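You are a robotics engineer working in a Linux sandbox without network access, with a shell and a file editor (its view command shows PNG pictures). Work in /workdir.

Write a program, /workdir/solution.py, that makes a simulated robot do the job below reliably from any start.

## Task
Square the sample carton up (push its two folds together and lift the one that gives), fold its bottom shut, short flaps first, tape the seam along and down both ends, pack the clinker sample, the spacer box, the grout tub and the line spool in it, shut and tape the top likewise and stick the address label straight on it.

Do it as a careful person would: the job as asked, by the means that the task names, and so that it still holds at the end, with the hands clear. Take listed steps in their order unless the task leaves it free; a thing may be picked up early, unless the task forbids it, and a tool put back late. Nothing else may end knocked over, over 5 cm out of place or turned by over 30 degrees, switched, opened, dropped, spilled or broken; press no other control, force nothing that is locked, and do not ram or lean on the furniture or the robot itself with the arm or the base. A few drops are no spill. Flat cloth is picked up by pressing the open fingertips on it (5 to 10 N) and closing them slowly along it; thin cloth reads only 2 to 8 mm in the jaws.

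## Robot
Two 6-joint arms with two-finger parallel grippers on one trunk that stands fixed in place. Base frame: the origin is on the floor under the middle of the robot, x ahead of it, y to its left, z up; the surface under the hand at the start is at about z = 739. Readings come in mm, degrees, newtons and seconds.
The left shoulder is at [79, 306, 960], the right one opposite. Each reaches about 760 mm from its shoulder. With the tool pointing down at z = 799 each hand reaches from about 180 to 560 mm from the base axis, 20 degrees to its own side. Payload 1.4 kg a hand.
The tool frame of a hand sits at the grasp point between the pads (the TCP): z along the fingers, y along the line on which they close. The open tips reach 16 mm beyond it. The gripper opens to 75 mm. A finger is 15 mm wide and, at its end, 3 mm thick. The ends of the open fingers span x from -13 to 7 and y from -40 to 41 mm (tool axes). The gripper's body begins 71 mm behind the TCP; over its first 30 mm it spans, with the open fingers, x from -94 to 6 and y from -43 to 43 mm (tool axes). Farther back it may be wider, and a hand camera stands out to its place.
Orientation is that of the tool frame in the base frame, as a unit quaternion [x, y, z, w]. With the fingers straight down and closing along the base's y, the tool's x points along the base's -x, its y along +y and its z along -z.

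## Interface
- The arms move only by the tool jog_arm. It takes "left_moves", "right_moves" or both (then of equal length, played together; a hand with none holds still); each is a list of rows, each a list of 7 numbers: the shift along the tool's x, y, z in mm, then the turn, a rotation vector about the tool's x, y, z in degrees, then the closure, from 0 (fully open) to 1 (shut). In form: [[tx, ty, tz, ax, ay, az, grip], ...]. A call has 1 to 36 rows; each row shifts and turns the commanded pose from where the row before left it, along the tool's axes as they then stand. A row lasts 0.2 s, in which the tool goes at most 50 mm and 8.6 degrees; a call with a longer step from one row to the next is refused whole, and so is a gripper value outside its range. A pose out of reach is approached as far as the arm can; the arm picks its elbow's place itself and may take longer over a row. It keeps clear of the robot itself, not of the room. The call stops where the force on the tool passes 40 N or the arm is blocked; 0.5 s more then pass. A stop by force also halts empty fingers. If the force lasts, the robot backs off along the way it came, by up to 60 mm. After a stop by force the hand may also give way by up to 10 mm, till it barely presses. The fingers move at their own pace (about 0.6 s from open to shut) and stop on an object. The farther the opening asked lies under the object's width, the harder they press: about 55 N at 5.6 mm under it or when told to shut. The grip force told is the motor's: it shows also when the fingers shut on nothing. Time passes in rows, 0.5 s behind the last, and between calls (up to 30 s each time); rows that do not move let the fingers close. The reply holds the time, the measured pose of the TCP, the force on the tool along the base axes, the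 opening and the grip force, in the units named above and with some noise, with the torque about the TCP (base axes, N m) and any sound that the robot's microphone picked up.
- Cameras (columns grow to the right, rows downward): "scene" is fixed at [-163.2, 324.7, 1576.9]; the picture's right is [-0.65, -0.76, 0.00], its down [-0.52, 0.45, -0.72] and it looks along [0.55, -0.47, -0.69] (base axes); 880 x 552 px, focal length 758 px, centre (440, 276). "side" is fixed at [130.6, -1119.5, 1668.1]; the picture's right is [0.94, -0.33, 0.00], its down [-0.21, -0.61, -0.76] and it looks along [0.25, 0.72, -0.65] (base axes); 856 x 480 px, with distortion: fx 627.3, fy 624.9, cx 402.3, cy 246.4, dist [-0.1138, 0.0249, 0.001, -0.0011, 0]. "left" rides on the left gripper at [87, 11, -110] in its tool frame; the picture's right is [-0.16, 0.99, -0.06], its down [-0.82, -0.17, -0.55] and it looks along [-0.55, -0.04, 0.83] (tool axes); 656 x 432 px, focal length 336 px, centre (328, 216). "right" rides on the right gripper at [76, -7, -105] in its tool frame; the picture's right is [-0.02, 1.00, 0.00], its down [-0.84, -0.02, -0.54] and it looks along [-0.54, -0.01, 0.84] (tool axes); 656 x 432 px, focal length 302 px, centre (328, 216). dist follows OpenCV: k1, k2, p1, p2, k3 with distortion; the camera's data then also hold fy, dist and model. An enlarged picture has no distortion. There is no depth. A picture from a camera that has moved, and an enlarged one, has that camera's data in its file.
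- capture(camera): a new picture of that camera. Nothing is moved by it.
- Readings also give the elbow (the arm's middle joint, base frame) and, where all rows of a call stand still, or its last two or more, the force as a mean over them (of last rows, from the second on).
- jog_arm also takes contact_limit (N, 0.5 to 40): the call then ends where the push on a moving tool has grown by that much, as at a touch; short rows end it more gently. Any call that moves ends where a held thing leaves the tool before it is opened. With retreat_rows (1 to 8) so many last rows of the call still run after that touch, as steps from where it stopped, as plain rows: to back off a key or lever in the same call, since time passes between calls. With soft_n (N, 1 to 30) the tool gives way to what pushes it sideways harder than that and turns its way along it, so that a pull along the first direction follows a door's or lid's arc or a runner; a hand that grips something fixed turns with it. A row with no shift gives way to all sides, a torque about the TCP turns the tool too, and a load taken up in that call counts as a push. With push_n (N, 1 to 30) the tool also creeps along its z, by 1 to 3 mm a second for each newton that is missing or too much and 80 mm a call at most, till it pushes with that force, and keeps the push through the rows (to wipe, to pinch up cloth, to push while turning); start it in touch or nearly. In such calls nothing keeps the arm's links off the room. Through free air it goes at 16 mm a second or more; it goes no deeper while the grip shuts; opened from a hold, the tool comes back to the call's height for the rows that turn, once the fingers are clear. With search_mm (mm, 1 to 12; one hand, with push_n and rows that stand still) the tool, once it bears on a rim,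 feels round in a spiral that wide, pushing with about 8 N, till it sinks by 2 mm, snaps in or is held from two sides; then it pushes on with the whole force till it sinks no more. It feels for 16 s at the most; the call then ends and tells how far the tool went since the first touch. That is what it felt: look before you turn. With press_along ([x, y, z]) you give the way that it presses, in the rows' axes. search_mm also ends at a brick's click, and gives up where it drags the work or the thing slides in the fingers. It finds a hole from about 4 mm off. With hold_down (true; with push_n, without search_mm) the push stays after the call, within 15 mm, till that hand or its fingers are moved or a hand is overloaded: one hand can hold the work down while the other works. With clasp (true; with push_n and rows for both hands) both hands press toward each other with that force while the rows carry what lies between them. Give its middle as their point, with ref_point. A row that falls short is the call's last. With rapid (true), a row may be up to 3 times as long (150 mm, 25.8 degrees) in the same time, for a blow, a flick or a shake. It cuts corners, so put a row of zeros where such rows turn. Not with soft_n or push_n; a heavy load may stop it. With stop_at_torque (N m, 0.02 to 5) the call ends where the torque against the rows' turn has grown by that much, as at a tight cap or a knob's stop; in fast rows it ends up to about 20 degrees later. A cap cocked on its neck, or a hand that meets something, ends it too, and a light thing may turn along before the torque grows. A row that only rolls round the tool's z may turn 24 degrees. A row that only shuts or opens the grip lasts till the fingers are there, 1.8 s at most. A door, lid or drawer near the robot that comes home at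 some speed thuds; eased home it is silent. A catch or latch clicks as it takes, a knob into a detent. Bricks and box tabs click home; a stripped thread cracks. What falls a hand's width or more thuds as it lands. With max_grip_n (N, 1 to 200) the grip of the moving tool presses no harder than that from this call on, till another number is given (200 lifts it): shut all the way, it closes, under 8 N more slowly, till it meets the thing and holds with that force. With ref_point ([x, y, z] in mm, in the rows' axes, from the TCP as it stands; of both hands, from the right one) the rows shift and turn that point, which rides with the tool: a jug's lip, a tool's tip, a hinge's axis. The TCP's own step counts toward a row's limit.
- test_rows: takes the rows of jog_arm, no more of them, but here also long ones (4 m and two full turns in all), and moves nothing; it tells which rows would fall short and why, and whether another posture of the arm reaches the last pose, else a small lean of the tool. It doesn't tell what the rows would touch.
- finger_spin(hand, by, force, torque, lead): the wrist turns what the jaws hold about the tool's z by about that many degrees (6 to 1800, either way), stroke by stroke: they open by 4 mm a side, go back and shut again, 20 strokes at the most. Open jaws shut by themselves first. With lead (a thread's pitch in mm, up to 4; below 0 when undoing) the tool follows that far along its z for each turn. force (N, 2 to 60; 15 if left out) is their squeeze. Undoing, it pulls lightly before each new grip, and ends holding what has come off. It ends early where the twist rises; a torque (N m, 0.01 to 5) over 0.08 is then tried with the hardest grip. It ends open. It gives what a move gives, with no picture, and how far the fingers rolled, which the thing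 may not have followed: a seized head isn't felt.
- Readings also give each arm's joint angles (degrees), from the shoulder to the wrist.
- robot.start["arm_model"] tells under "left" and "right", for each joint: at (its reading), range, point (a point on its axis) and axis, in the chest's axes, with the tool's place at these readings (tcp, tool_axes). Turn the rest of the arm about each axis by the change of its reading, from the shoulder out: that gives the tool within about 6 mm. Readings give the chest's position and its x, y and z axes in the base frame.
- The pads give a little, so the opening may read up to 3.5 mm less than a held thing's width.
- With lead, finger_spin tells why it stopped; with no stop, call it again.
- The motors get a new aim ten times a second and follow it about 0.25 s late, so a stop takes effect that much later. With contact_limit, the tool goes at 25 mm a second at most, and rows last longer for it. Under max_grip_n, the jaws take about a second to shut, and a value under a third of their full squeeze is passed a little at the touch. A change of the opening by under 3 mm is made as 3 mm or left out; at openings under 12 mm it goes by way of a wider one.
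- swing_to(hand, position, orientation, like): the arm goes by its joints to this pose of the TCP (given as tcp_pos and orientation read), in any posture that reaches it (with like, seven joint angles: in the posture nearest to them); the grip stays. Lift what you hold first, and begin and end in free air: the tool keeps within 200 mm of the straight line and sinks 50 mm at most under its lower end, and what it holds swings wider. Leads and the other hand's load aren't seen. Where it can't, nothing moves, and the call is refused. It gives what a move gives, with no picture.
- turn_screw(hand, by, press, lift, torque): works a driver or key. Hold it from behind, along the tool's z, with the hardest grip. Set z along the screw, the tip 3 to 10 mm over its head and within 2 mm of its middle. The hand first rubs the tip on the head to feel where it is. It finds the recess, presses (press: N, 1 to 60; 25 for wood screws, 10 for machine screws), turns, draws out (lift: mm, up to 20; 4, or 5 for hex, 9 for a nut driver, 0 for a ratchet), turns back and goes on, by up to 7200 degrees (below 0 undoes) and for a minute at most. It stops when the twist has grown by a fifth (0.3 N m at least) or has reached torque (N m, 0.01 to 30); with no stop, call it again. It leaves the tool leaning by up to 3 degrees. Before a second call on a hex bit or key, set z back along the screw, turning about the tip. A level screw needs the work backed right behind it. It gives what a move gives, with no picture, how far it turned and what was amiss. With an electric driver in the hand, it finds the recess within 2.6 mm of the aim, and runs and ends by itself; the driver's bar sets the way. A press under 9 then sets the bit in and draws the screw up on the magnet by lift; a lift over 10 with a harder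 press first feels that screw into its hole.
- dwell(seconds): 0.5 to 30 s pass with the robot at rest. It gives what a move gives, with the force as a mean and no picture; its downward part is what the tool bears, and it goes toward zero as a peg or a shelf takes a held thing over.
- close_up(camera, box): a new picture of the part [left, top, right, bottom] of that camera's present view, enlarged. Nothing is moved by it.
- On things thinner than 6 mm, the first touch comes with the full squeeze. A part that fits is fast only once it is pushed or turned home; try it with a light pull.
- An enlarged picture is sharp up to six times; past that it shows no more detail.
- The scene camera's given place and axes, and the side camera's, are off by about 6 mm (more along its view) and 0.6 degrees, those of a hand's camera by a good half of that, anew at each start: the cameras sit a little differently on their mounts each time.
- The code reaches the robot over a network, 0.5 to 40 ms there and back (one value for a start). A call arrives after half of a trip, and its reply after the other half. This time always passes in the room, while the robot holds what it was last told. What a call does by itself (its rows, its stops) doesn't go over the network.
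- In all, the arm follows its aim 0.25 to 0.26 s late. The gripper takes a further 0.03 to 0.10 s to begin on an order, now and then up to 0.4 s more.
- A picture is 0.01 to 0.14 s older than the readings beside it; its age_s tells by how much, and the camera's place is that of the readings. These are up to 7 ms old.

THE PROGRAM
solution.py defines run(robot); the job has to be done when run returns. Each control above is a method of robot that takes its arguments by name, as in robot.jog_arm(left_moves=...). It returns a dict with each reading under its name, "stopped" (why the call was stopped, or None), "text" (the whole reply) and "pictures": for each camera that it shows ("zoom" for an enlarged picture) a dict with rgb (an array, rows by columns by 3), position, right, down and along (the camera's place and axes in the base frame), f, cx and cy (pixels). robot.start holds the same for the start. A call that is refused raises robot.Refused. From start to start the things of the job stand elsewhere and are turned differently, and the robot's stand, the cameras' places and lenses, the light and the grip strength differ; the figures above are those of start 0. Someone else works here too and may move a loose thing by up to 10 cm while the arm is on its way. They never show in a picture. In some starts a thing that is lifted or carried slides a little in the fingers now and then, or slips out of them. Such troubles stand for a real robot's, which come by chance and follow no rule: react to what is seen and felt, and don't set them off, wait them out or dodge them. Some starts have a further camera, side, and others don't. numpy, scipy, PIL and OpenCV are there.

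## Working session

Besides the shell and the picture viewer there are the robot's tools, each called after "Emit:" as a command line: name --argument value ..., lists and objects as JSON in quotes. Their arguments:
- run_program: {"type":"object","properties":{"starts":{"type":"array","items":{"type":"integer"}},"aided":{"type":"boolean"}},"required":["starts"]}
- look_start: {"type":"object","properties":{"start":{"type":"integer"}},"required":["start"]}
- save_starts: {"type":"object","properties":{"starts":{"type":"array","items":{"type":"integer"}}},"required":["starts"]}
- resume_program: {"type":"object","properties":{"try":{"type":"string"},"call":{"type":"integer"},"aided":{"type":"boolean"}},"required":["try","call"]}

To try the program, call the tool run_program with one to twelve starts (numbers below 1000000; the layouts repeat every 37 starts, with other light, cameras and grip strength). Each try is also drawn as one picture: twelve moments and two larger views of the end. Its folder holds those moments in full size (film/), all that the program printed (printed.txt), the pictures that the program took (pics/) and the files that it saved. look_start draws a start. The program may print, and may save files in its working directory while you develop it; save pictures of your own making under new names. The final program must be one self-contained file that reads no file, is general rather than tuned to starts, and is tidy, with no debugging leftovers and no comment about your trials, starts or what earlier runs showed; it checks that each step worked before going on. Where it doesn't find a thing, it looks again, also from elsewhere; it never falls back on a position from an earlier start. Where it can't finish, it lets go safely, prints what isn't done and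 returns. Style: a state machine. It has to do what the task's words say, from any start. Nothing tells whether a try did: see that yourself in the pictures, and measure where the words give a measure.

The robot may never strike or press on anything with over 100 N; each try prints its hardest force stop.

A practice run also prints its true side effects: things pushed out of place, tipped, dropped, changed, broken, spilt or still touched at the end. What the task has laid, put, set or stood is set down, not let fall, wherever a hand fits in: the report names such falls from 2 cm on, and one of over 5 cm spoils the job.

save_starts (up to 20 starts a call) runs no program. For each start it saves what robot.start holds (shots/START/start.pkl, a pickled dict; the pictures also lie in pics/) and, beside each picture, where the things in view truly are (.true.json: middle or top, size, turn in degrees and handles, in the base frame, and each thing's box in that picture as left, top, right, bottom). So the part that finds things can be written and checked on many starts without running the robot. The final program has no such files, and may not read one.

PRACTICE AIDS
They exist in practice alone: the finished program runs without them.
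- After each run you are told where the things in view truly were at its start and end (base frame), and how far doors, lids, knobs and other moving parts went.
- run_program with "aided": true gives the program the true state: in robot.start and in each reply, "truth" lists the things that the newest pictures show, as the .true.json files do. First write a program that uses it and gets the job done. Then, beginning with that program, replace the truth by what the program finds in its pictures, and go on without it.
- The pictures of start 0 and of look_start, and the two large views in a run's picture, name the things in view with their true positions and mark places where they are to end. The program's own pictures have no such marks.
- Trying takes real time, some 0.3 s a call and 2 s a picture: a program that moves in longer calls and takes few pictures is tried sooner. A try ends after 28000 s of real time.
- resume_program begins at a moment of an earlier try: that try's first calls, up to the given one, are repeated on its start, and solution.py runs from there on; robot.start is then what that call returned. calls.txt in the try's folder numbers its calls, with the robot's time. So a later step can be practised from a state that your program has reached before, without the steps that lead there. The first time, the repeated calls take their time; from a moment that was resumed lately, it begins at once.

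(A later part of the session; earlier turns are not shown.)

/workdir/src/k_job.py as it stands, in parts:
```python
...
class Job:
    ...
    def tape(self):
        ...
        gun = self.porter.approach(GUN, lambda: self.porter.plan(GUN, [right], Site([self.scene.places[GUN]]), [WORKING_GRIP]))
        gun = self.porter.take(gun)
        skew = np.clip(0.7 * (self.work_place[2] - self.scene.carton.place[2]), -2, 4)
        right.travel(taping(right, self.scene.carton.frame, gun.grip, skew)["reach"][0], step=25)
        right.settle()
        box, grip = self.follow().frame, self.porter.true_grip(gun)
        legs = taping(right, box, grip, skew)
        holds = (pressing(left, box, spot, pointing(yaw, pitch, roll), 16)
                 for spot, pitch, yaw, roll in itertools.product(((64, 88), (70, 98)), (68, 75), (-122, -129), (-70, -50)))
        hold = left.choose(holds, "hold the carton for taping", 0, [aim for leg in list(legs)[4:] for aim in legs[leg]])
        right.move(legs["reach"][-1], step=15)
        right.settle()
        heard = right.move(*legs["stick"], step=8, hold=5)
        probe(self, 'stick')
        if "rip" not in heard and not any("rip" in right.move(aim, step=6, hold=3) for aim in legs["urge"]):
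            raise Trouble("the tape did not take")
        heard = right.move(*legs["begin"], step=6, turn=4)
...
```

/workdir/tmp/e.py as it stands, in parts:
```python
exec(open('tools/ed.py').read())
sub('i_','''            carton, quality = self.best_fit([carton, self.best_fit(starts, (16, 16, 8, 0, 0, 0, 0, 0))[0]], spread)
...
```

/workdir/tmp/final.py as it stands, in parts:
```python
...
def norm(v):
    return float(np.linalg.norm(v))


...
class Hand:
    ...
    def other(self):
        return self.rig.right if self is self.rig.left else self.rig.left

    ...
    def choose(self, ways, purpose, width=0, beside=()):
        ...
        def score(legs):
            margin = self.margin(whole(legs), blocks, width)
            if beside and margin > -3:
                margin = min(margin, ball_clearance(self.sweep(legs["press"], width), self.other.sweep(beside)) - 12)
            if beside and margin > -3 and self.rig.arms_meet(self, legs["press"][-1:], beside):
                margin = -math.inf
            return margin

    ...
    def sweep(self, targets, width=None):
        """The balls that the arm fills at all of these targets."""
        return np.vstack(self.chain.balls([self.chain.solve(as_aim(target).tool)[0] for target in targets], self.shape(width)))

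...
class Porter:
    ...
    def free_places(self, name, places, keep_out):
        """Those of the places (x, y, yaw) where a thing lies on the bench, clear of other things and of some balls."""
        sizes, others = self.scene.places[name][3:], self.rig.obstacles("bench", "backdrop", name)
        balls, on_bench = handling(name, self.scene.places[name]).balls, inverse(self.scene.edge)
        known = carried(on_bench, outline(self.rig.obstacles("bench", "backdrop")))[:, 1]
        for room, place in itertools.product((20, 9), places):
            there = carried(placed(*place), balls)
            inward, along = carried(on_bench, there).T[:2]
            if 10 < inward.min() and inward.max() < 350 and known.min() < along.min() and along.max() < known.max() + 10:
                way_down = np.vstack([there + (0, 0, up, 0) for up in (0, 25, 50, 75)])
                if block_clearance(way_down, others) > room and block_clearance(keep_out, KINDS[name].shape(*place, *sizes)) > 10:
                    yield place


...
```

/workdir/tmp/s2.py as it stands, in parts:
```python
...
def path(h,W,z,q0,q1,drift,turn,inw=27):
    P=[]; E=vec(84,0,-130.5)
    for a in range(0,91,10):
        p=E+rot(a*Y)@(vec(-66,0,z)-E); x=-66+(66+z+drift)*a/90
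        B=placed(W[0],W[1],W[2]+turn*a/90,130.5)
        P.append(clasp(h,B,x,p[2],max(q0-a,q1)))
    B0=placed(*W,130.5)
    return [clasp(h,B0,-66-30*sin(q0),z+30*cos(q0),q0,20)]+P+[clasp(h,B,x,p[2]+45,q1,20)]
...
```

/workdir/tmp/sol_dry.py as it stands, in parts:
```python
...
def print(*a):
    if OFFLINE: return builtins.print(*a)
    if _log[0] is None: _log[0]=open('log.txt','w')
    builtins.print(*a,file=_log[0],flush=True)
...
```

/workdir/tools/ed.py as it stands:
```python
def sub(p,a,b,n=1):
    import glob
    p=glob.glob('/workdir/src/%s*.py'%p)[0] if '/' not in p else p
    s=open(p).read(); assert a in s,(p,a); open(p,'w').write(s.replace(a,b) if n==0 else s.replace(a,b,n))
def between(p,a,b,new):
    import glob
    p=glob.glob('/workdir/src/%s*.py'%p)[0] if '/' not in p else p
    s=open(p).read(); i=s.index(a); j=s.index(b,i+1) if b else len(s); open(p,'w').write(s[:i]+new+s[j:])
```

```bash
cd /workdir && cat src/f_find.py && cat tools/final.py && cat tools/mk.sh && cat exp/job.py && cat exp/weak.py
```

```text
# ---------------------------------------------------------------- finding things

COLOURS = {  # hue, its tolerance, least and most saturation, least and most brightness
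    "blue": (212, 30, 0.3, 1.2, 0.15, 1.2), "green": (135, 40, 0.3, 1.2, 0.1, 1.2),
    "yellow": (52, 14, 0.55, 1.2, 0.4, 1.2), "orange": (27, 15, 0.45, 1.2, 0.35, 1.2),
    "red": (0, 15, 0.55, 1.2, 0.3, 1.2), "brick": (355, 24, 0.25, 0.75, 0.15, 0.9),
    "white": (0, 999, -0.2, 0.28, 0.55, 1.2), "dark": (0, 999, -0.2, 0.45, -0.2, 0.48),
}


def likeness(rgb, colour):
    """How well pixels match a named colour, from 0 to 1."""
    hue, tolerance, *limits = COLOURS[colour]
    h, s, v = cv2.cvtColor(np.float32(rgb).reshape(-1, 1, 3) / 255, cv2.COLOR_RGB2HSV)[:, 0].T
    inside = np.min([s - limits[0], limits[1] - s, v - limits[2], limits[3] - v], axis=0)
    return (np.exp(-(wrap(h - hue) / tolerance) ** 4 / 2) * np.clip(0.5 + inside / 0.16, 0, 1)).reshape(rgb.shape[:-1])


def contrasts(rgb):
    """Colours in a space where equal steps are about equally telling."""
    mix = np.float32([[0.33, 0.33, 0.33], [1.4, -1.4, 0], [0.45, 0.45, -0.9]])
    return cv2.transform(cv2.log(np.float32(rgb).reshape(len(rgb), -1, 3) + 30), mix).reshape(rgb.shape)


def edge_marks(block, spacing):
    """Points along a block's edges, in units of its half size, and the edges' directions there."""
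    if block.rounding:
        angles = np.linspace(0, 360, max(8, int(8 * block.rounding / spacing)), endpoint=False)
        return np.array([[(cos(a), sin(a), z), (-sin(a), cos(a), 0)] for z in (-1, 1) for a in angles]).swapaxes(0, 1)
    marks = []
    for axis, half in enumerate(block.half):
        count = int(2 * half / spacing)
        marks += [[np.roll(((2 * k + 1) / count - 1, *corner), axis), np.roll(X, axis)]
                  for corner in itertools.product((-1, 1), repeat=2) for k in range(count)]
    return np.reshape(marks, (-1, 2, 3)).swapaxes(0, 1)


def from_above(views, height):
    """The bench at one height as seen from straight above: a grid of points and the views' median colour at each."""
    grid = bench_grid(height, 2)
    layers = np.full((len(views), *grid.shape), 999, np.int16)
    for layer, view in zip(layers, views):
        seen = view.shows(grid) & (view.scale(grid) < 2.4)
        layer[seen] = view.colours(grid)[seen]
    middle = np.maximum((layers < 999).sum(0) - 1, 0) // 2
    return grid, np.take_along_axis(np.sort(layers, axis=0), middle[None], 0)[0] % 999


def scan(shape, sizes, yaws, views, allowed):
    """The likeliest places (x, y, yaw) of a shape, by the outline and the colours of its top."""
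    blocks = shape(0, 0, 0, *sizes)
    tops = [np.abs(block.frame[2, :3]) @ block.half + block.frame[2, 3] for block in blocks]
    blocks = [block for block, top in zip(blocks, tops) if top > max(tops) - 14]
    grid, picture = from_above(views, max(tops) - 2)
    along_x, along_y = np.gradient(cv2.GaussianBlur(contrasts(picture), (0, 0), 0.8), axis=(0, 1))
    edges = ((along_x + 1j * along_y) ** 2).sum(2) / ((along_x ** 2 + along_y ** 2).sum(2) + 0.025 ** 2)
    edges = [cv2.GaussianBlur(np.float32(part), (0, 0), 1.5) for part in (edges.real, edges.imag)]
    outline, directions, patches = [], [], []
    for block in blocks:
        marks, along = edge_marks(block, 3)
        up = marks @ block.frame[2, :3] > 0.95
        outline.append(apply(block.frame, marks[up] * block.half))
        directions.append(along[up] @ block.frame[:2, :3].T @ (1, 1j))
        if block.colour:
            patches.append((apply(block.frame, 0.83 * marks[up] * block.half), likeness(picture, block.colour)))

    def gathered(field, points, weights, yaw):
        cells = np.rint(points @ rot(yaw * Z)[:2].T / 2).astype(int)
        reach = np.abs(cells).max()
        kernel = np.zeros((2 * reach + 1, 2 * reach + 1), np.float32)
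        np.add.at(kernel, tuple((cells + reach).T), weights / len(points))
        return cv2.filter2D(np.float32(field), -1, kernel, borderType=cv2.BORDER_CONSTANT)

    scores = []
    for yaw in yaws:
        across = -(np.concatenate(directions) * complex(cos(yaw), sin(yaw))) ** 2
        score = sum(gathered(part, np.vstack(outline), weights, yaw) for part, weights in zip(edges, (across.real, across.imag)))
        for points, field in patches:
            score *= 0.05 + gathered(field, points, 1.0, yaw)
        scores.append(score)
    best, places = np.max(scores, axis=0) * allowed(grid), []
    least = 0.6 * best.max()
    while len(places) < 3 and best.max() > least:
        cell = np.unravel_index(best.argmax(), best.shape)
        places.append((*grid[cell][:2], yaws[np.argmax([score[cell] for score in scores])]))
        best[np.linalg.norm(grid - grid[cell], axis=2) < 25] = 0
    return places


def in_sight(view, points, blocks):
    seen = view.shows(points)
    for block in blocks:
        seen &= ~block.hides(points, view.frame[:3, 3])
    return seen


def edge_profiles(view, pixels, along, across, reach):
    """For each pixel, how clearly an edge of its direction shows at each step across it, from 0 to 1."""
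    steps = np.arange(-reach - 1, reach + 2, dtype=np.float32)[:, None]
    lines = np.float32(pixels)[:, None] + steps * np.float32(across)[:, None]
    changes = []
    for offset in (-4, -2, 0, 2, 4):
        colours = contrasts(sample(view.rgb, lines + offset * np.float32(along)[:, None]))
        changes.append(colours[:, 2:] - colours[:, :-2])
    strength = np.sqrt((np.mean(changes, axis=0) ** 2).sum(2))
    peaks = (strength == ndimage.maximum_filter1d(strength, 3)) * sample(view.open, lines[:, 1:-1], cv2.INTER_NEAREST)
    doubt = 0.025 ** 2 + 4 * np.median(strength, axis=1, keepdims=True) ** 2 + 3 * np.var(changes, axis=0).sum(2)
    return peaks * strength ** 2 / (strength ** 2 + doubt)


def fit(shape, guess, spread, views, others=()):
    """The parameters near a guess at which a shape's edges lie best on the views' edges, and how well (0 to 1)."""
    random = np.random.default_rng(0)
    guess, spread = np.asarray(guess, float), np.asarray(spread, float)
    free = np.diag(spread)[spread > 0]
    marks = [edge_marks(block, 16) for block in shape(*guess)]

    def points_at(x):
        return np.vstack([apply(block.frame, mark[0] * block.half) for block, mark in zip(shape(*(guess + x @ free)), marks)])

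    x, scatter, quality = np.zeros(len(free)), np.eye(len(free)), 0.0
    for _ in range(3):
        blocks, points = shape(*(guess + x @ free)), points_at(x)
        directions = np.vstack([mark[1] @ block.frame[:3, :3].T for block, mark in zip(blocks, marks)])
        moved = np.array([points + directions] + [points_at(x + 0.01 * e) for e in np.eye(len(x))])
        parts = []
        for view in views:
            pixels = view.project(points)
            shifts = view.project(moved) - pixels
            seen = in_sight(view, points, [*blocks, *others]) & (np.linalg.norm(shifts[0], axis=1) * view.scale(points) > 0.3)
            if seen.any():
                step = np.maximum(1, 0.8 / view.scale(points[seen]))[:, None]
                along = unit(shifts[0, seen])
                across = along[:, ::-1] * (1, -1)
                parts.append(((view, pixels[seen], along * step, across * step), (shifts[1:, seen] * across / step).sum(2) / 0.01))
        if not parts:
            break
        slopes = np.hstack([part[1] for part in parts])
        reach = int(np.clip(2.5 * np.linalg.norm(scatter @ slopes, axis=0).max(), 14, 60))
        profiles = np.vstack([edge_profiles(*part[0], reach) for part in parts])
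        middles = np.arange(len(profiles)) * profiles.shape[1] + reach
        shift, scatter = np.zeros(len(x)), np.vstack([scatter, 0.15 * np.eye(len(x))])
        for _ in range(7):
            width = 2 * int(np.clip(0.35 * np.linalg.norm(scatter @ slopes, axis=0).mean(), 1, 6)) + 1
            soft = ndimage.uniform_filter1d(ndimage.maximum_filter1d(profiles, width), width)
            soft[:, [0, -1]] = 0
            trials = shift + random.normal(size=(400, len(scatter))) @ scatter
            offsets = np.clip(np.rint(trials @ slopes), -reach, reach).astype(int)
            hits = soft.ravel()[middles + offsets].sum(1)
            best = trials[np.argsort(((x + trials) ** 2).sum(1) - hits)[:30]]
            shift, quality = best.mean(0), hits.max() / (len(profiles) + 5)
            scatter = 1.2 * (best - shift) / math.sqrt(len(best))
        x += shift
    return guess + x @ free, quality
# builds the clean program: final.py [target]  (default solution.py)
import glob,re,sys
text=''.join(open(f).read() for f in sorted(glob.glob('/workdir/src/*.py')))
dev=re.compile(r"^\s*(probe\(self|seen_(slip|label|push)\(|print\('  |self\.quality = )")
text=''.join(l for l in text.splitlines(True) if not dev.match(l))
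text+='\n\ndef run(robot):\n    Job(robot).run()\n'
compile(text,'solution.py','exec')
open(sys.argv[1] if sys.argv[1:] else '/workdir/solution.py','w').write(text); print(len(text.splitlines()),'lines')
#!/bin/bash
# usage: [STOP=state] mk.sh : builds solution.py from src/*.py + dev logging
cd /workdir; (cat src/*.py exp/dev.py exp/job.py "$@"; [ -n "$STOP" ] && echo "STOP='$STOP'"; echo "run=guarded(run)") > solution.py; python3 -m py_compile solution.py && echo built

# ---- dev logging
STOP=None; STRICT=False; GAUGE=[np.eye(4)]; LAST={}; NPIC=[0]
def oracle(T):
    P={k[14:]:v for k,v in T.items() if k.startswith('sample carton ')}
    th=[P[k]['now'] if k!='back wall' else 180-P[k]['now'] for k in P if k.endswith('wall')]
    th=th[0] if th else LAST.get('th',90); LAST['th']=th
    d=vec(sin(th),-cos(th),0); n=vec(cos(th),sin(th),0)
    W={'left':(110*Y+2*n,-n),'right':(-110*Y-2*n,n),'front':(-80*d-2*X,X),'back':(80*d+2*X,-X)}
    m,w=[],[]
    if 'sample carton' in T: m+=[W['front'][0]]; w+=[T['sample carton']['centre']]
    for k,v in P.items():
        k=k.split()
        if k[0]=='inside': continue
        c,inw=W[k[0]]
        if k[1]=='wall': m+=[c,c+60*Z]; w+=[v['centre'],np.array(v['centre'])+60*np.array(v['axis'])]
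        else:
            e=Z if k[1]=='bottom' else -Z; pv=c+e*(46.5 if k[0] in SIDES else 50.5); f=v['now']
            m+=[pv,pv+40*(e*cos(f)+inw*sin(f)),pv+60*np.cross(e,inw)]; w+=[v['pivot'],v['centre'],np.array(v['pivot'])+60*np.array(v['axis'])]
    if len(m)<3: return None,th,{}
    m,w=np.array(m),np.array(w,float); A=Rotation.align_vectors(w-w.mean(0),m-m.mean(0))[0].as_matrix()
    return GAUGE[0]@pose(w.mean(0)-A@m.mean(0),A),th,{k[:-5]:v['now'] for k,v in P.items() if k.endswith('flap')}
def true_place(n):
    t=TRUTH.get({'tape gun':'red tape gun','spare roll':'spare tape roll','label feeder':'address label'}.get(n,n))
    if t is None: return np.zeros(3)
    p=vec(*t['centre']); yaw=t['yaw']
    if n=='tape gun': p=np.array(t['handles'][0])+rot(yaw*Z)@vec(128,24,0)
    if n in('sample carton','label feeder'): yaw+=90
    return vec(*apply(GAUGE[0],p)[:2],yaw+heading(GAUGE[0][:3,0]))
def fresh(job):
    for k in [k for k in TRUTH if k.startswith('sample carton')]: del TRUTH[k]
def true_carton(job):
    B,th,F=oracle(TRUTH)
    if B is None: return None,'unseen'
    c=job.scene.carton; names=[w+' bottom' for w in ('left','right','front','back')]
    if c.sealed: B=B@pose(axes=rot(180*Y)); names=[w+' top' for w in ('left','right','back','front')]
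    D=inverse(c.frame)@B
    return B,f"d{I(D[:3,3])}{I(turn_of(D))} W{th:.0f} F "+' '.join('%.0f'%F[n] if n in F else '?' for n in names)
def probe(job,tag,pic=False):
    if OFFLINE or not TRUTH: return
    rig=job.rig; fresh(job); v=rig.close_ups(job.scene.carton.frame[:3,3],230) if pic else rig.see('scene'); B,s=true_carton(job)
    if pic: shot(tag,[cv2.resize(w.rgb,(400,400*w.rgb.shape[0]//w.rgb.shape[1])) for w in v][:1])
    c=job.scene.carton.frame if B is None else B
    H=[f"{h.side[0].upper()}{I(apply(inverse(c)@h.tool,TIP))}f{I(h.force@c[:3,:3])}w{h.width:.1f}" for h in rig.hands if norm(h.tool[:3,3]-c[:3,3])<290]
    if job.porter.under_way and job.porter.under_way.name==GUN:
        G=inverse(c)@rig.right.tool@inverse(shifted(LAST.get('grip',WORKING_GRIP),-29*Z)); H=H[:1]+['roller'+I(apply(G,ROLLER)),'lean %.0f'%atan2(-G[1,0],-G[2,0]),'f'+I(rig.right.force@c[:3,:3])]
    if s==LAST.get('s'): s=''
    else: LAST['s']=s
    print(' ',rig.robot._n,tag,s,*H,rig.heard[LAST.get('h',0):]); LAST['h']=len(rig.heard)
def shot(tag,ims):
    NPIC[0]+=1; sheet(ims,'p%02d_%s.png'%(NPIC[0],tag),len(ims))
def wrap_method(cls,name):
    def deco(f):
        old=getattr(cls,name); new=functools.wraps(old)(lambda *a,**k:f(old,*a,**k)); setattr(cls,name,new)
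    return deco
@wrap_method(Scene,'track')
def _(old,self,*a,**k):
    fresh(JOB); ok=old(self,*a,**k); c=self.carton
    print(' ',self.rig.robot._n,'track',I(c.place),'W%.0f'%c.corner,I(c.flaps),'q%.2f'%self.quality,'| true',true_carton(JOB)[1] if TRUTH else '')
    shot('track',[overlay(v,c.blocks(),260) for v in self.views]); save('p%02d'%NPIC[0],dict(views=self.views,carton=c,truth=dict(TRUTH),gauge=GAUGE[0],things=self.rig.things))
    return ok
@wrap_method(Scene,'find')
def _(old,self,name,views,*a):
    first=name not in self.places; was=self.places.get(name); ok=old(self,name,views,*a)
    if (not first or not ok) and not(len(a)>1 and (not ok or norm(self.places[name][:2]-was[:2])<9)):
        e=self.places[name][:3]-true_place(name) if TRUTH and ok else np.zeros(3); e[2]=wrap(e[2],180)*(len(KINDS[name].yaws)>1)
        print(' ',self.rig.robot._n,'find',name,I(self.places.get(name,[])[:3]),'q%.2f'%self.quality,'err',I(e))
        if not ok or norm(e)>5: NPIC[0]+=1; save('f%02d'%NPIC[0],dict(views=views,name=name,places=self.places,edge=self.edge,things=self.rig.things,truth=dict(TRUTH),gauge=GAUGE[0]))
    return ok
@wrap_method(Porter,'put')
def _(old,self,t,*a):
    old(self,t,*a)
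    if t.site.floor and TRUTH and not OFFLINE:
        TRUTH.pop(t.name,0); self.rig.see(t.hand.side); u=TRUTH.get(t.name); c=self.scene.carton
        print('  put',t.name,'m%d'%t.margin,u and I(apply(inverse(c.frame)@GAUGE[0],u['centre']))+' yaw %d'%wrap(u['yaw']-c.place[2]+90,180))
class Halt(Exception): pass
def staged(name):
    @wrap_method(Job,name)
    def _(old,self):
        if name==STOP or (name+'2'==STOP and self.scene.carton.sealed): raise Halt
        print(self.rig.robot._n,name.upper())
        try: out=old(self)
        except Trouble as t:
            import traceback; print('  at','>'.join(f.name for f in traceback.extract_tb(t.__traceback__) if f.name not in('run','_','<lambda>','move','<genexpr>')))
            if OFFLINE or STRICT: print(t); raise Halt(t)
            if self.scene.carton: probe(self,'trouble',True)
            raise
        if name=='survey' and TRUTH and not OFFLINE:
            N=[n for n in (*LOADS,CARTON,FEEDER,'spare roll') if n in self.scene.places and (n!='spare roll' or 'spare tape roll' in TRUTH)]
            a=np.array([[*true_place(n)[:2],0] for n in N]); b=np.array([[*self.scene.places[n][:2],0] for n in N]); a0,b0=a-a.mean(0),b-b.mean(0)
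            A=rot(atan2(np.cross(a0,b0)[:,2].sum(),(a0*b0).sum())*Z); GAUGE[0]=pose(b.mean(0)-A@a.mean(0)-TRUTH['spacer box']['foot_top_z'][0]*Z,A)
            print('  gauge',I(b.mean(0)-a.mean(0)),'%.1f'%heading(A[:,0]),'resid %.1f'%np.abs(a0@A.T-b0).max(),'W',self.work_place,list(self.rig.fixed))
        return out
for _n in 'check_tape true_up spread recover realign hold_shut survey clear draw square stand ready_gun fold_short fold_long tape lay_gun tip_over pack peel_label stick_label tidy'.split():
    if hasattr(Job,_n): staged(_n)
def run(robot):
    global JOB
    JOB=Job(robot)
    try: JOB.run()
    except Halt as h:
        if OFFLINE and h.args: raise h.args[0]

_tr=[None]
@wrap_method(Rig,'jog')
def _(old,self,rows,options):
    try: return old(self,rows,options)
    finally:
        if not OFFLINE:
            if _tr[0] is None: _tr[0]=open('trace.txt','w')
            f=sys._getframe(); N=[]
            while f: N+=[f.f_code.co_name]*(f.f_code.co_name not in('_','<lambda>','run','move','<module>')); f=f.f_back
            s=''; T={t['name']:t for t in self.last}; c=JOB.scene.carton; B=np.eye(4)
            if c is not None:
                B=c.frame
                if any(k.startswith('sample carton') for k in T):
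                    fresh(JOB); TRUTH.update(T); s=true_carton(JOB)[1]
            H=[f"{h.side[0].upper()}{I(apply(inverse(B)@h.tool,TIP))}e{I((h.tool-p[-1][1].tool)[:3,3]@B[:3,:3])}f{I(h.force@B[:3,:3])}w{h.width:.1f}" for h,p in rows.items()]
            builtins.print(self.robot._n-1,'<'.join(N[:2]),*H,s,self.heard[LAST.get('t',0):],'|',*[I(h.joints)+I(h.model.solve(p[-1][0])[0]) for h,p in rows.items()],file=_tr[0],flush=True); LAST['t']=len(self.heard)
def seen_slip(porter,name,slip,q,views,blocks,hand,grip):
    t=TRUTH.get({'tape gun':'red tape gun'}.get(name,name)); s=''; LAST['grip']=grip@pose(slip[:3],rot(slip[3:]))
    if t: s=I(apply(grip@inverse(hand.tool)@GAUGE[0],t['centre']))+''.join(I(apply(grip@inverse(hand.tool)@GAUGE[0],h)) for h in t.get('handles',[]))
    print('  slip',name,I(slip),'q%.2f'%q,'true centre',s); shot('slip',[overlay(v,blocks,260) for v in views])
@wrap_method(Scene,'tape_shows')
def _(old,self):
    if OFFLINE: return True,True
    if sys._getframe(2).f_code.co_name=='read_flaps': return old(self)
    f=lambda c:'-' if c is None else str(min(9,int(c*40)))
    print('  tape',*(''.join(f(self.contrast((0,y,z),45*X,np.sign(y)*Y)) for z in range(45,-20,-5)) for y in (END+3,-END-3)),old(self)); return old(self)

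def seen_label(scene,expected,miss,q,blocks):
    t=TRUTH.get('address label'); s=t and I(apply(inverse(expected)@GAUGE[0],t['centre']))+' yaw %d tilt %s'%(wrap(t['yaw']+heading(GAUGE[0][:3,0])-scene.carton.place[2],180),t.get('tilt'))
    print('  label',I(miss),'q%.2f'%q,'true',s); shot('label',[overlay(v,blocks,260) for v in scene.views])
def seen_push(job,excess):
    if OFFLINE or not TRUTH or not STOP: return
    fresh(job); job.rig.see('scene'); builtins.print('  push f%.0f W%.1f x%.0f'%(norm(job.right.force[:2]),oracle(TRUTH)[1],excess),file=_tr[0],flush=True)

INJ={}
def mode(job): return int(job.rig.robot.start['right_tcp_pos'][1]%4)
_nc=Scene.note_carton
def note_carton(self,c):
    _nc(self,c)
    if sys._getframe(1).f_code.co_name=='square' and mode(self)==0 and not INJ.get('a'):
        INJ['a']=1; raise Trouble('injected')
Scene.note_carton=note_carton
_tp=Job.tape
def tape(self):
    if mode(self)==1+self.scene.carton.sealed and not INJ.get('b'):
        INJ['b']=1; raise Trouble('injected')
    return _tp(self)
Job.tape=tape
_as=Job.astray
def astray(self):
    if INJ.get('b')==1: INJ['b']=2; return True
    return _as(self)
Job.astray=astray
```

```bash
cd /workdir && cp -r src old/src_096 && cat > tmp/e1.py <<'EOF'
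exec(open('tools/ed.py').read())
sub('k_',"itertools.product(((64, 88), (70, 98)), (68, 75)","itertools.product(((60, 82), (64, 88), (70, 98)), (68, 75)")
sub('d_',"self.other.sweep(beside)) - 12)","self.other.sweep(beside)) - 4)")
sub('j_p',"along.max() < known.max() + 10","along.max() < known.max() + 45")
EOF
python3 tmp/e1.py; tools/mk.sh; 
python3 - <<'EOF'
import glob,re
vals=[]
for f in sorted(glob.glob('/workdir/runs/09[1-6]_*/trace.txt')):
    L=open(f).read().splitlines()
    # find 'take' jogs
    i=0
    while i<len(L):
        if ' take<' in L[i]:
            seq=[]
            while i<len(L) and (' take<' in L[i] or 'settle<take' in L[i] or 'grip<take' in L[i]):
                seq.append(L[i]); i+=1
            t=[s for s in seq if ' take<' in s]
            if len(t)>=2:
                m=re.search(r'e\[([^\]]*)\]',t[1]) or re.search(r'e\(([^\)]*)\)',t[1])
                vals.append((m.group(1),f.split('/')[-2]))
        i+=1
import collections
print(len(vals)); print(collections.Counter(int(re.split('[ ,]+',v[0].strip())[2]) for v in vals))
EOF
```

```text
built
0
Counter()
```

```bash
cd /workdir && timeout 500 python3 -u tools/dry.py -242 -229; ls runs/096_start236/*.pkl | head -30
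```

```text
-242 n589 61s W1 (-9 20 -16) L:sam sq 0/48/-24 0/16/-12 R:gun/0 R:gun/0 [7] R:tub L:spo [2] R:spo [7] L:sam [1] R:sam L:box [1] R:box R:gun/0 R:gun/0
-229 n537 37s W0 sq 0/35/0 0/16/-12 R:gun/25 R:gun/0 R:tub L:spo [6] R:spo L:sam [1] R:sam [0] R:box R:gun/0 R:gun/0
runs/096_start236/f22.pkl
runs/096_start236/f23.pkl
runs/096_start236/f24.pkl
runs/096_start236/f25.pkl
runs/096_start236/f28.pkl
runs/096_start236/f29.pkl
runs/096_start236/f30.pkl
runs/096_start236/f31.pkl
runs/096_start236/f33.pkl
runs/096_start236/f34.pkl
runs/096_start236/f35.pkl
runs/096_start236/f36.pkl
runs/096_start236/f38.pkl
runs/096_start236/f39.pkl
runs/096_start236/f40.pkl
runs/096_start236/f41.pkl
runs/096_start236/f43.pkl
runs/096_start236/f44.pkl
runs/096_start236/f45.pkl
runs/096_start236/f46.pkl
runs/096_start236/f48.pkl
runs/096_start236/f49.pkl
runs/096_start236/f50.pkl
runs/096_start236/f51.pkl
runs/096_start236/p01.pkl
runs/096_start236/p02.pkl
runs/096_start236/p03.pkl
runs/096_start236/p04.pkl
runs/096_start236/p05.pkl
runs/096_start236/p06.pkl
```

```bash
cd /workdir && grep ' take<' runs/096_start236/trace.txt | head -8 | cut -c1-150; python3 - <<'EOF'
import glob,re,collections
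vals=[]
for f in sorted(glob.glob('/workdir/runs/09[1-6]_*/trace.txt')):
    t=[l for l in open(f) if ' take<' in l or 'grip<take' in l]
    for a,b in zip(t,t[1:]):
        if 'grip<take' in b and ' take<' in a:
            m=re.search(r'\)e\(([^\)]*)\)',a)
            if m: vals.append((int(m.group(1).split()[2]),f.split('/')[-2],a.split()[0]))
print(len(vals),sorted(collections.Counter(v[0] for v in vals).items()))
print([v for v in vals if abs(v[0])>5][:30])
EOF
```

```text
0 []
[]
```

```bash
cd /workdir && grep 'take' runs/096_start236/trace.txt | head -8 | cut -c1-150; sed -n 100,104p runs/096_start236/trace.txt | cut -c1-150
```

```text
152 <genexpr><take L(46 319 58)e(1 0 0)f(0 0 0)w66.8   | (46 53 68 63 88 45)(46 53 68 62 88 45)
154 <genexpr><take L(0 319 59)e(0 0 0)f(0 0 1)w66.8   | (46 57 71 56 88 45)(46 57 71 55 88 45)
158 <genexpr><take L(68 320 56)e(-1 1 -3)f(-3 -5 -3)w49.0   | (46 51 65 67 88 45)(46 50 65 68 88 45)
364 <genexpr><take R(-228 -356 -70)e(0 1 0)f(-1 4 1)w38.8   | (-42 50 74 32 77 -29)(-43 50 74 31 77 -29)
366 <genexpr><take R(-229 -358 -114)e(-1 -1 1)f(1 -2 0)w38.8   | (-43 54 76 25 77 -29)(-43 54 77 24 77 -29)
372 <genexpr><take R(-227 -360 -43)e(1 -3 2)f(0 0 -4)w21.7   | (-42 48 71 35 77 -28)(-43 45 70 33 75 -28)
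586 <genexpr><take R(-287 -378 -73)e(0 -1 1)f(0 0 0)w38.8   | (-54 63 49 66 82 107)(-54 63 50 66 83 107)
588 <genexpr><take R(-287 -377 -119)e(0 0 0)f(-1 0 1)w38.8   | (-54 66 54 59 82 107)(-54 66 54 59 83 107)
282 <genexpr><inspect R(-226 2 168)e(0 1 1)f(0 0 0)w74.9   | (-36 -24 113 77 49 -68)(-36 -25 113 77 49 -68)
288 <genexpr><travel L(-40 324 225)e(1 0 1)f(0 -1 0)w74.5   | (52 -14 98 55 89 3)(52 -15 98 55 89 3)
291 <genexpr><travel R(-77 -19 150)e(1 1 0)f(-3 -1 -1)w50.0   | (15 13 79 78 124 64)(15 14 79 78 125 65)
294 <genexpr><reach R(-79 -19 104)e(1 1 0)f(3 -1 1)w50.0   | (15 12 91 68 125 64)(15 12 92 67 125 64)
296 <genexpr><pinch R(-80 -20 104)e(0 0 0)f(1 0 0)w2.4   | (15 12 92 67 125 64)(15 12 92 67 125 64)
```

```bash
cd /workdir && python3 - <<'EOF'
import glob,re,collections
vals=[]
for f in sorted(glob.glob('/workdir/runs/09[1-6]_*/trace.txt')):
    t=[l for l in open(f) if '<take ' in l]
    for a,b in zip(t,t[1:]):
        wa,wb=[float(re.search(r'\)w([\d.]+)',x).group(1)) for x in (a,b)]
        if abs(wa-wb)<1.5 and int(b.split()[0])-int(a.split()[0])<8:
            m=re.search(r'\)e\(([^\)]*)\)',b)
            if m: vals.append((tuple(map(int,m.group(1).split())),f.split('/')[-2],b.split()[0]))
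import numpy as np
print(len(vals),sorted(collections.Counter(int(np.linalg.norm(v[0])) for v in vals).items()))
print([v for v in vals if np.linalg.norm(v[0])>4][:30])
EOF
```

```text
524 [(0, 30), (1, 319), (2, 120), (3, 25), (4, 9), (5, 7), (6, 2), (9, 2), (12, 1), (13, 1), (21, 1), (24, 1), (55, 1), (56, 3), (57, 1), (58, 1)]
[((0, -4, 13), '091_start17', '852'), ((-2, -1, -5), '091_start19', '865'), ((-2, 2, -3), '091_start21', '880'), ((-1, 1, -5), '091_start7', '1550'), ((41, 0, -38), '092_start22', '327'), ((42, -3, -38), '092_start22', '374'), ((41, 2, -39), '092_start22', '421'), ((42, 2, -39), '092_start22', '469'), ((41, -1, -39), '092_start22', '518'), ((41, -2, -41), '092_start22', '565'), ((-2, 1, -4), '092_start23', '340'), ((-3, 0, -3), '092_start28', '795'), ((2, -1, 6), '092_start28', '885'), ((-1, 1, -4), '092_start31', '1460'), ((-1, 2, -5), '092_start32', '563'), ((-3, -4, -8), '094_start15', '1105'), ((0, 3, -4), '094_start15', '1461'), ((-3, 3, -4), '094_start32', '1067'), ((-1, 1, 12), '095_start185', '998'), ((-1, 2, -4), '095_start185', '1255'), ((0, 3, -5), '095_start186', '1345'), ((-1, -1, -4), '095_start216', '908'), ((-2, 2, -4), '095_start216', '1498'), ((-2, 0, -5), '096_start234', '1032'), ((-3, -1, -3), '096_start236', '843'), ((-1, 0, 21), '096_start236', '1005'), ((1, 3, -6), '096_start237', '557'), ((-3, 3, 1), '096_start238', '204'), ((4, -8, 23), '096_start239', '851'), ((-4, -1, -8), '096_start243', '858')]
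```

```bash
cd /workdir && for x in "091_start17 852" "092_start28 885" "095_start185 998" "096_start236 1005" "096_start239 851"; do set -- $x; echo "== $1"; awk -v n=$2 '$1>=n-12 && $1<=n+12' runs/$1/trace.txt | cut -c1-150 | sed 's/<genexpr>//'; awk -v n=$2 '$1+0>=n-60 && $1+0<=n+30' runs/$1/log.txt | cut -c1-140; done
```

```text
== 091_start17
840 <look L(211 168 153)e(-1 1 -3)f(0 0 0)w75.0 d(0 -6 -2)(0 0 0) W92 F 0 ? -8 -8  | (26 50 41 58 90 2)(26 49 40 58 90 2)
843 <travel L(294 27 46)e(2 1 1)f(2 -5 0)w75.0 d(0 -6 -2)(0 0 0) W92 F 0 ? ? -8  | (28 77 26 17 94 -8)(28 78 25 18 94 -8)
846 <take L(292 28 15)e(-1 1 -4)f(1 0 0)w75.0 d(0 -6 -2)(0 0 0) W92 F 0 ? ? -8  | (28 79 29 14 94 -8)(28 79 29 13 94 -8)
848 <settle L(292 27 15)e(0 0 -4)f(1 -1 -1)w75.0 d(0 -6 -2)(0 0 0) W92 F 0 ? ? -8  | (28 79 30 13 94 -8)(28 79 30 13 94 -8)
850 <settle L(292 27 15)e(-1 1 -5)f(0 0 -1)w75.0 d(0 -6 -2)(0 0 0) W92 F 0 ? ? -8  | (28 79 30 13 94 -8)(28 79 29 13 94 -8)
852 <take L(293 22 -12)e(0 -4 13)f(-2 4 2)w75.0 d(0 -6 -2)(0 0 0) W92 F 0 ? ? -8  | (28 82 31 7 94 -8)(28 83 31 7 94 -8)
854 <settle L(295 22 -14)e(3 -5 11)f(-4 5 3)w75.0 d(0 -6 -2)(0 0 0) W92 F 0 ? ? -8  | (28 83 30 7 94 -8)(28 84 30 8 94 -8)
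856 <settle L(294 20 -15)e(1 -6 10)f(-1 -2 3)w75.0 d(0 -6 -2)(0 0 0) W92 F 0 ? ? -8  | (28 83 30 6 94 -8)(28 84 31 8 94 -7)
858 <grip L(288 27 -36)e(-4 1 -11)f(0 0 1)w51.0 d(0 -6 -2)(0 0 0) W92 F 0 ? ? -8  | (28 84 30 8 94 -7)(28 84 31 8 94 -7)
860 <take L(290 29 41)e(-2 2 -3)f(-1 3 -1)w51.0 d(0 -6 -2)(0 0 0) W92 F 0 ? ? -8  | (28 79 24 20 93 -7)(28 77 24 18 94 -8)
862 <travel L(77 279 75)e(-2 0 -2)f(0 -1 0)w51.0 d(0 -6 -2)(0 0 0) W92 F 0 ? -8 -8  | (54 34 92 56 146 84)(54 35 92 56 146 84)
864 <travel L(16 248 42)e(-1 2 -2)f(0 0 -2)w51.0 d(0 -6 -2)(0 0 0) W92 F 0 ? -8 -8  | (63 37 95 48 144 95)(63 37 95 48 145 95)
  804 apart d(-2 -5 -2)(0 0 0) W92 F 0 -0 -21 -20 L(106 24 103)f(-4 1 0)w2.7 R(-102 -6 102)f(4 0 1)w2.7 
  825 track (485 -200 35) W93 (2 -4 -9 -8) q0.39 | true d(0 -5 -2)(0 0 0) W92 F 0 -0 -8 -8
825 PACK
  836 find grout tub (696 -4 0) q0.34 err (0 0 0)
  842 find grout tub (696 -5 0) q0.35 err (2 1 0)
== 092_start28
874 <settle L(330 228 24)e(-1 0 -2)f(-1 1 -1)w74.8 d(1 -5 -2)(0 0 1) W92 F 0 -0 -8 -8  | (13 66 37 55 88 25)(13 66 38 55 88 25)
876 <settle L(330 228 22)e(-1 0 -4)f(-1 1 1)w74.8 d(1 -5 -2)(0 0 1) W92 F 0 -0 -8 -8  | (13 66 40 54 88 25)(13 66 39 54 89 25)
881 <take L(330 228 -1)e(-1 1 -2)f(-3 5 0)w74.8 d(1 -5 -2)(0 0 1) W92 F 0 -0 -8 -8  | (13 66 43 49 88 25)(13 67 43 49 89 25)
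883 <settle L(331 227 -1)e(0 -1 -2)f(-1 1 0)w74.8 d(1 -5 -2)(0 0 1) W92 F 0 -0 -8 -8  | (13 67 42 50 88 25)(13 67 42 50 89 25)
885 <take L(333 226 -38)e(2 -1 6)f(-3 6 3)w74.6 d(1 -5 -2)(0 0 1) W92 F 0 ? -8 -8  | (13 69 47 42 88 25)(13 70 47 42 89 25)
887 <settle L(333 227 -43)e(2 0 1)f(-1 2 2)w74.6 d(1 -5 -2)(0 0 1) W92 F 0 ? -8 -8  | (13 70 47 42 88 24)(13 71 47 42 89 24)
889 <settle L(334 227 -44)e(2 0 0)f(0 3 3)w74.6 d(1 -5 -2)(0 0 1) W92 F 0 ? -8 -8  | (13 70 46 42 88 24)(13 71 47 43 89 25)
891 <grip L(333 228 -46)e(1 0 -2)f(1 0 2)w54.0 d(1 -5 -2)(0 0 1) W92 F 0 ? -8 -8  | (13 70 46 42 89 24)(13 71 47 43 89 25)
893 <take L(332 227 24)e(0 0 -1)f(-3 3 -3)w53.9 d(1 -5 -2)(0 0 1) W92 F 0 -0 -8 -8  | (13 67 37 55 89 24)(13 65 37 54 88 25)
895 <travel L(33 263 25)e(0 0 0)f(1 -3 -3)w53.9 d(1 -5 -2)(0 0 1) W92 F 0 ? -8 -8  | (42 30 101 36 73 -48)(42 29 101 35 73 -48)
  830 track (467 -226 33) W93 (2 -3 -8 -9) q0.39 | true d(0 -7 -2)(0 0 0) W92 F 0 -0 -8 -8
830 PACK
  839 find line spool (405 -5 0) q0.57 err (0 0 0)
  867 track (465 -225 34) W93 (2 -3 -8 -9) q0.39 | true d(1 -5 -2)(0 0 1) W92 F 0 -0 -8 -8
867 PACK
  880 find clinker sample (604 149 12) q0.63 err (1 0 0)
  912 find clinker sample (342 23 90) q0.69 err (-1 -1 0)
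== 095_start185
986 <travel R(76 198 25)e(3 0 1)f(4 0 0)w74.6   | (39 64 39 87 84 -92)(40 64 39 87 85 -92)
989 <settle R(75 199 25)e(2 1 0)f(-2 0 1)w74.6   | (40 64 39 87 85 -92)(40 64 39 87 85 -92)
991 <settle R(74 199 23)e(1 1 -1)f(2 0 0)w74.6   | (40 64 39 87 85 -92)(40 64 40 87 85 -92)
996 <take R(74 197 1)e(0 -1 1)f(4 1 0)w68.6   | (40 65 44 83 85 -93)(40 65 44 82 85 -93)
998 <take R(73 198 -33)e(-1 1 12)f(-2 1 4)w68.4   | (40 67 48 77 85 -93)(40 68 49 75 85 -93)
1000 <settle R(72 201 -45)e(-2 3 0)f(-1 1 6)w68.2   | (40 67 49 75 85 -92)(40 69 50 73 85 -93)
1002 <settle R(71 200 -44)e(-2 2 1)f(-5 1 5)w68.2   | (40 68 49 75 85 -92)(39 69 50 73 85 -93)
1004 <grip R(78 200 -50)e(4 2 -5)f(-1 1 3)w44.2   | (40 68 49 73 85 -93)(39 69 50 73 85 -93)
1006 <take R(77 196 27)e(4 -1 2)f(-5 -1 -1)w44.2   | (39 64 39 87 85 -93)(39 64 39 87 85 -93)
1008 <travel R(69 59 182)e(2 -1 0)f(1 0 0)w44.2   | (17 40 48 75 89 23)(17 40 48 75 89 23)
1010 <travel R(29 -10 164)e(1 0 -3)f(3 -2 2)w44.2   | (5 36 59 75 90 63)(5 35 59 75 90 64)
  950 track (462 -227 35) W92 (3 -2 -8 -7) q0.40 | true 
950 REALIGN
  980 track (469 -222 33) W92 (1 -1 -8 -7) q0.43 | true 
980 PACK
  995 find spacer box (428 -18 133) q0.69 err (0 0 0)
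== 096_start236
993 <travel R(41 266 27)e(-1 0 1)f(1 0 1)w74.9   | (44 51 65 70 87 42)(44 52 65 70 87 41)
999 <take R(40 266 2)e(-1 1 1)f(3 1 0)w65.1   | (44 53 67 65 87 41)(44 53 67 65 87 41)
1001 <settle R(40 264 -2)e(-1 -1 -2)f(4 2 0)w65.1   | (43 53 67 65 87 41)(43 54 67 65 87 41)
1003 <settle R(41 265 -1)e(-1 0 -2)f(-1 -1 -1)w65.1   | (43 53 67 65 87 41)(44 53 67 65 87 42)
1005 <take R(41 265 -24)e(-1 0 21)f(1 -1 9)w65.1   | (44 55 70 61 87 41)(44 57 70 58 87 42)
1007 <settle R(40 266 -25)e(-1 1 20)f(2 0 12)w65.1   | (44 55 70 61 87 41)(44 59 71 57 87 42)
1009 <settle R(41 266 -25)e(-1 1 20)f(0 -1 15)w65.1   | (44 55 70 61 87 42)(44 59 71 56 87 42)
1011 <grip R(41 265 -55)e(0 0 -10)f(0 -2 14)w0.0   | (43 58 70 57 86 41)(44 59 71 56 87 42)
1013 <grip R(53 278 -53)e(11 12 -8)f(1 2 4)w65.1   | (44 58 70 55 85 42)(44 59 71 56 87 42)
1015 <take R(41 267 25)e(0 2 0)f(-4 0 -2)w65.5   | (44 52 64 70 87 42)(43 51 64 70 87 42)
1017 <back_off R(40 268 25)e(-1 1 0)f(0 1 -1)w65.5   | (44 52 64 70 87 42)(44 52 64 71 87 42)
  949 track (462 -223 34) W93 (3 -3 -8 -7) q0.45 | true 
949 PACK
  958 find spacer box (407 112 57) q0.49 err (0 0 0)
  984 find spacer box (345 20 -1) q0.57 err (0 0 0)
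  998 find spacer box (345 20 -1) q0.58 err (0 0 0)
1016 RECOVER
  1034 track (462 -222 34) W93 (2 -3 -8 -8) q0.44 | true 
1034 PACK
== 096_start239
839 <travel L(294 25 47)e(2 1 0)f(-4 6 1)w75.0   | (26 76 29 16 94 17)(26 77 27 17 94 17)
845 <take L(293 24 25)e(1 -1 3)f(0 -1 0)w75.0   | (26 77 32 12 94 17)(26 77 33 12 94 17)
847 <settle L(290 25 16)e(-1 1 -5)f(0 -1 -1)w75.0   | (26 77 33 12 94 17)(26 77 33 12 93 17)
849 <settle L(291 26 18)e(0 2 -4)f(-1 1 0)w75.0   | (26 77 33 12 94 17)(26 77 32 12 93 17)
851 <take L(295 16 0)e(4 -8 23)f(-4 5 3)w74.9   | (26 79 34 4 94 17)(26 81 34 6 93 17)
853 <settle L(295 16 0)e(4 -9 23)f(-3 2 5)w74.9   | (26 80 33 5 94 17)(26 82 34 7 93 17)
855 <settle L(294 15 -2)e(3 -9 21)f(1 -6 1)w74.9   | (27 80 34 4 93 17)(26 83 34 7 93 17)
857 <grip L(289 29 -38)e(-2 4 -15)f(0 0 1)w50.5   | (26 82 34 7 93 17)(26 83 34 7 93 17)
859 <take L(290 27 45)e(-1 3 -2)f(1 -2 -1)w50.5   | (26 76 29 17 93 17)(26 75 28 17 93 17)
861 <travel L(127 272 77)e(-2 3 -2)f(0 -1 -1)w50.5   | (45 20 116 10 135 32)(45 19 116 9 136 31)
863 <travel L(25 230 46)e(-1 2 -1)f(0 -1 0)w50.5   | (58 21 124 -4 133 45)(59 21 124 -5 134 45)
  800 track (484 -200 35) W92 (3 -3 2 0) q0.44 | true 
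800 SPREAD
  835 track (484 -198 35) W92 (4 -4 -9 -8) q0.45 | true 
835 PACK
  844 find grout tub (695 -6 0) q0.36 err (0 0 0)
```

```bash
cd /workdir && ls runs/096_start239/pics | awk -F_ '$1>=835 && $1<=866' ; ls runs/096_start236/pics | awk -F_ '$1>=975 && $1<=1000'; grep -n "^8[345]" runs/096_start239/calls.txt | head -30 | cut -c1-100
```

```text
846_left.json
846_left.png
847_right.json
847_right.png
848_zoom.json
848_zoom.png
849_zoom.json
849_zoom.png
1000_zoom.json
1000_zoom.png
998_left.json
998_left.png
999_right.json
999_right.png
83:83 91.4 s capture
84:84 91.5 s test_rows
85:85 97.2 s jog_arm
830:830 981.4 s jog_arm
831:831 981.4 s capture
832:832 981.5 s capture
833:833 981.5 s close_up
834:834 981.5 s close_up
835:835 983.5 s test_rows
836:836 987.5 s jog_arm
837:837 988.2 s swing_to
838:838 988.2 s test_rows
839:839 994.6 s jog_arm
840:840 995.4 s swing_to
841:841 995.4 s capture
842:842 995.4 s close_up
843:843 995.4 s close_up
844:844 995.7 s test_rows
845:845 997.0 s jog_arm
846:846 997.0 s test_rows
847:847 997.9 s jog_arm
848:848 998.0 s test_rows
849:849 998.9 s jog_arm
850:850 998.9 s test_rows
851:851 1000.6 s jog_arm
852:852 1000.6 s test_rows
853:853 1001.5 s jog_arm
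854:854 1001.6 s test_rows
855:855 1002.6 s jog_arm
856:856 1002.6 s test_rows
```

```bash
cd /workdir && python3 - <<'EOF'
import cv2,numpy as np
fs=['runs/096_start239/pics/846_left.png','runs/096_start239/pics/848_zoom.png','runs/096_start236/pics/999_right.png','runs/096_start236/pics/1000_zoom.png']
ims=[cv2.resize(cv2.imread(f),(560,380)) for f in fs]
cv2.imwrite('tmp/m.jpg',np.vstack([np.hstack(ims[:2]),np.hstack(ims[2:])]))
EOF
ls runs/096_start239/pics | grep png | awk -F_ '$1>=820 && $1<=900' | tr '\n' ' '; ls runs/096_start236/pics | grep png | awk -F_ '$1>=960 && $1<=1040' | tr '\n' ' '
```

```text
846_left.png 847_right.png 848_zoom.png 849_zoom.png 881_left.png 882_right.png 883_zoom.png 884_zoom.png 892_left.png 893_zoom.png 894_zoom.png 1000_zoom.png 1001_zoom.png 1008_left.png 1009_zoom.png 1010_zoom.png 1035_left.png 1036_zoom.png 1037_zoom.png 966_right.png 967_zoom.png 968_zoom.png 998_left.png 999_right.png 
```

View /workdir/tmp/m.jpg

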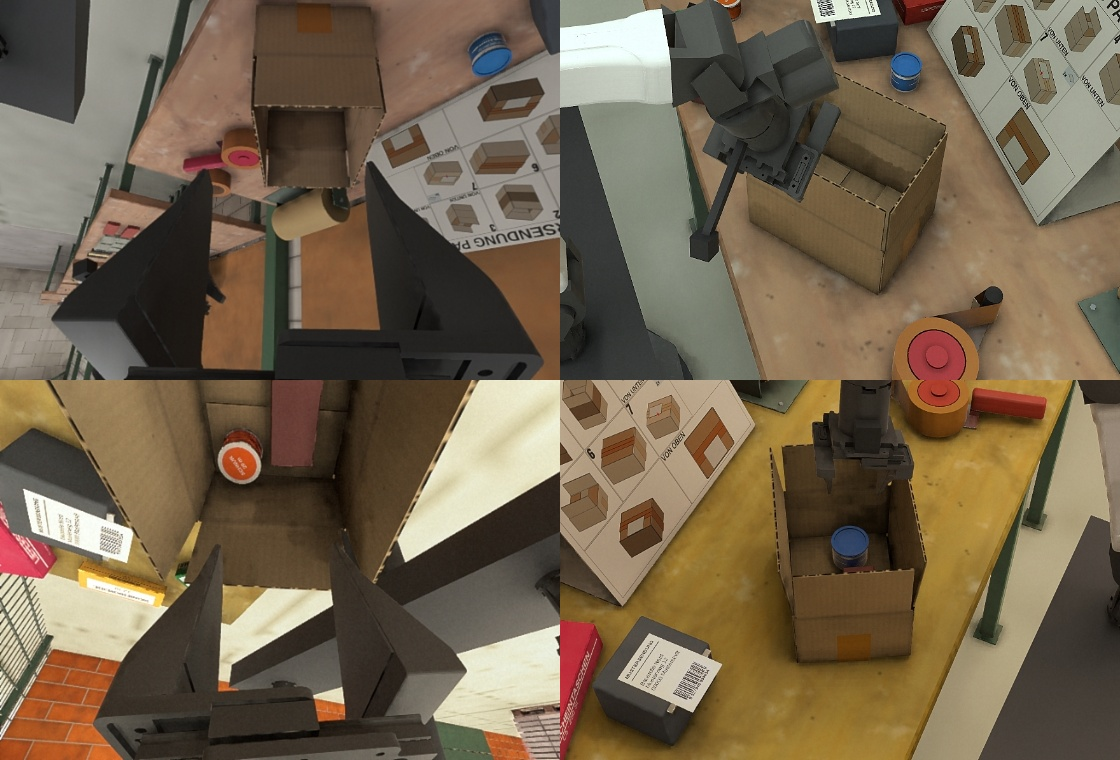

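```bash
cd /workdir && ls runs/096_start236/pics | grep png | awk -F_ '$1>=1036 && $1<=1090' | tr '\n' ' '; ls runs/095_start185/pics | grep png | awk -F_ '$1>=1030 && $1<=1090' | tr '\n' ' '; python3 - <<'EOF'
import cv2,numpy as np,glob,os
def first(d,lo,suffix): return sorted((f for f in glob.glob(d+'/pics/*'+suffix+'.png') if int(os.path.basename(f).split('_')[0])>=lo),key=lambda f:int(os.path.basename(f).split('_')[0]))[0]
fs=['runs/096_start239/pics/892_left.png','runs/096_start239/pics/894_zoom.png',first('runs/096_start236',1040,'right'),first('runs/096_start236',1040,'zoom')]
print(fs)
ims=[cv2.resize(cv2.imread(f),(560,380)) for f in fs]
cv2.imwrite('tmp/m.jpg',np.vstack([np.hstack(ims[:2]),np.hstack(ims[2:])]))
EOF
```

```text
1036_zoom.png 1037_zoom.png 1049_right.png 1050_zoom.png 1051_zoom.png 1085_left.png 1086_right.png 1087_zoom.png 1088_zoom.png 1030_right.png 1031_zoom.png 1032_zoom.png 1046_right.png 1047_zoom.png 1048_zoom.png 1082_left.png 1083_right.png 1084_zoom.png 1085_zoom.png ['runs/096_start239/pics/892_left.png', 'runs/096_start239/pics/894_zoom.png', 'runs/096_start236/pics/1049_right.png', 'runs/096_start236/pics/1050_zoom.png']
```

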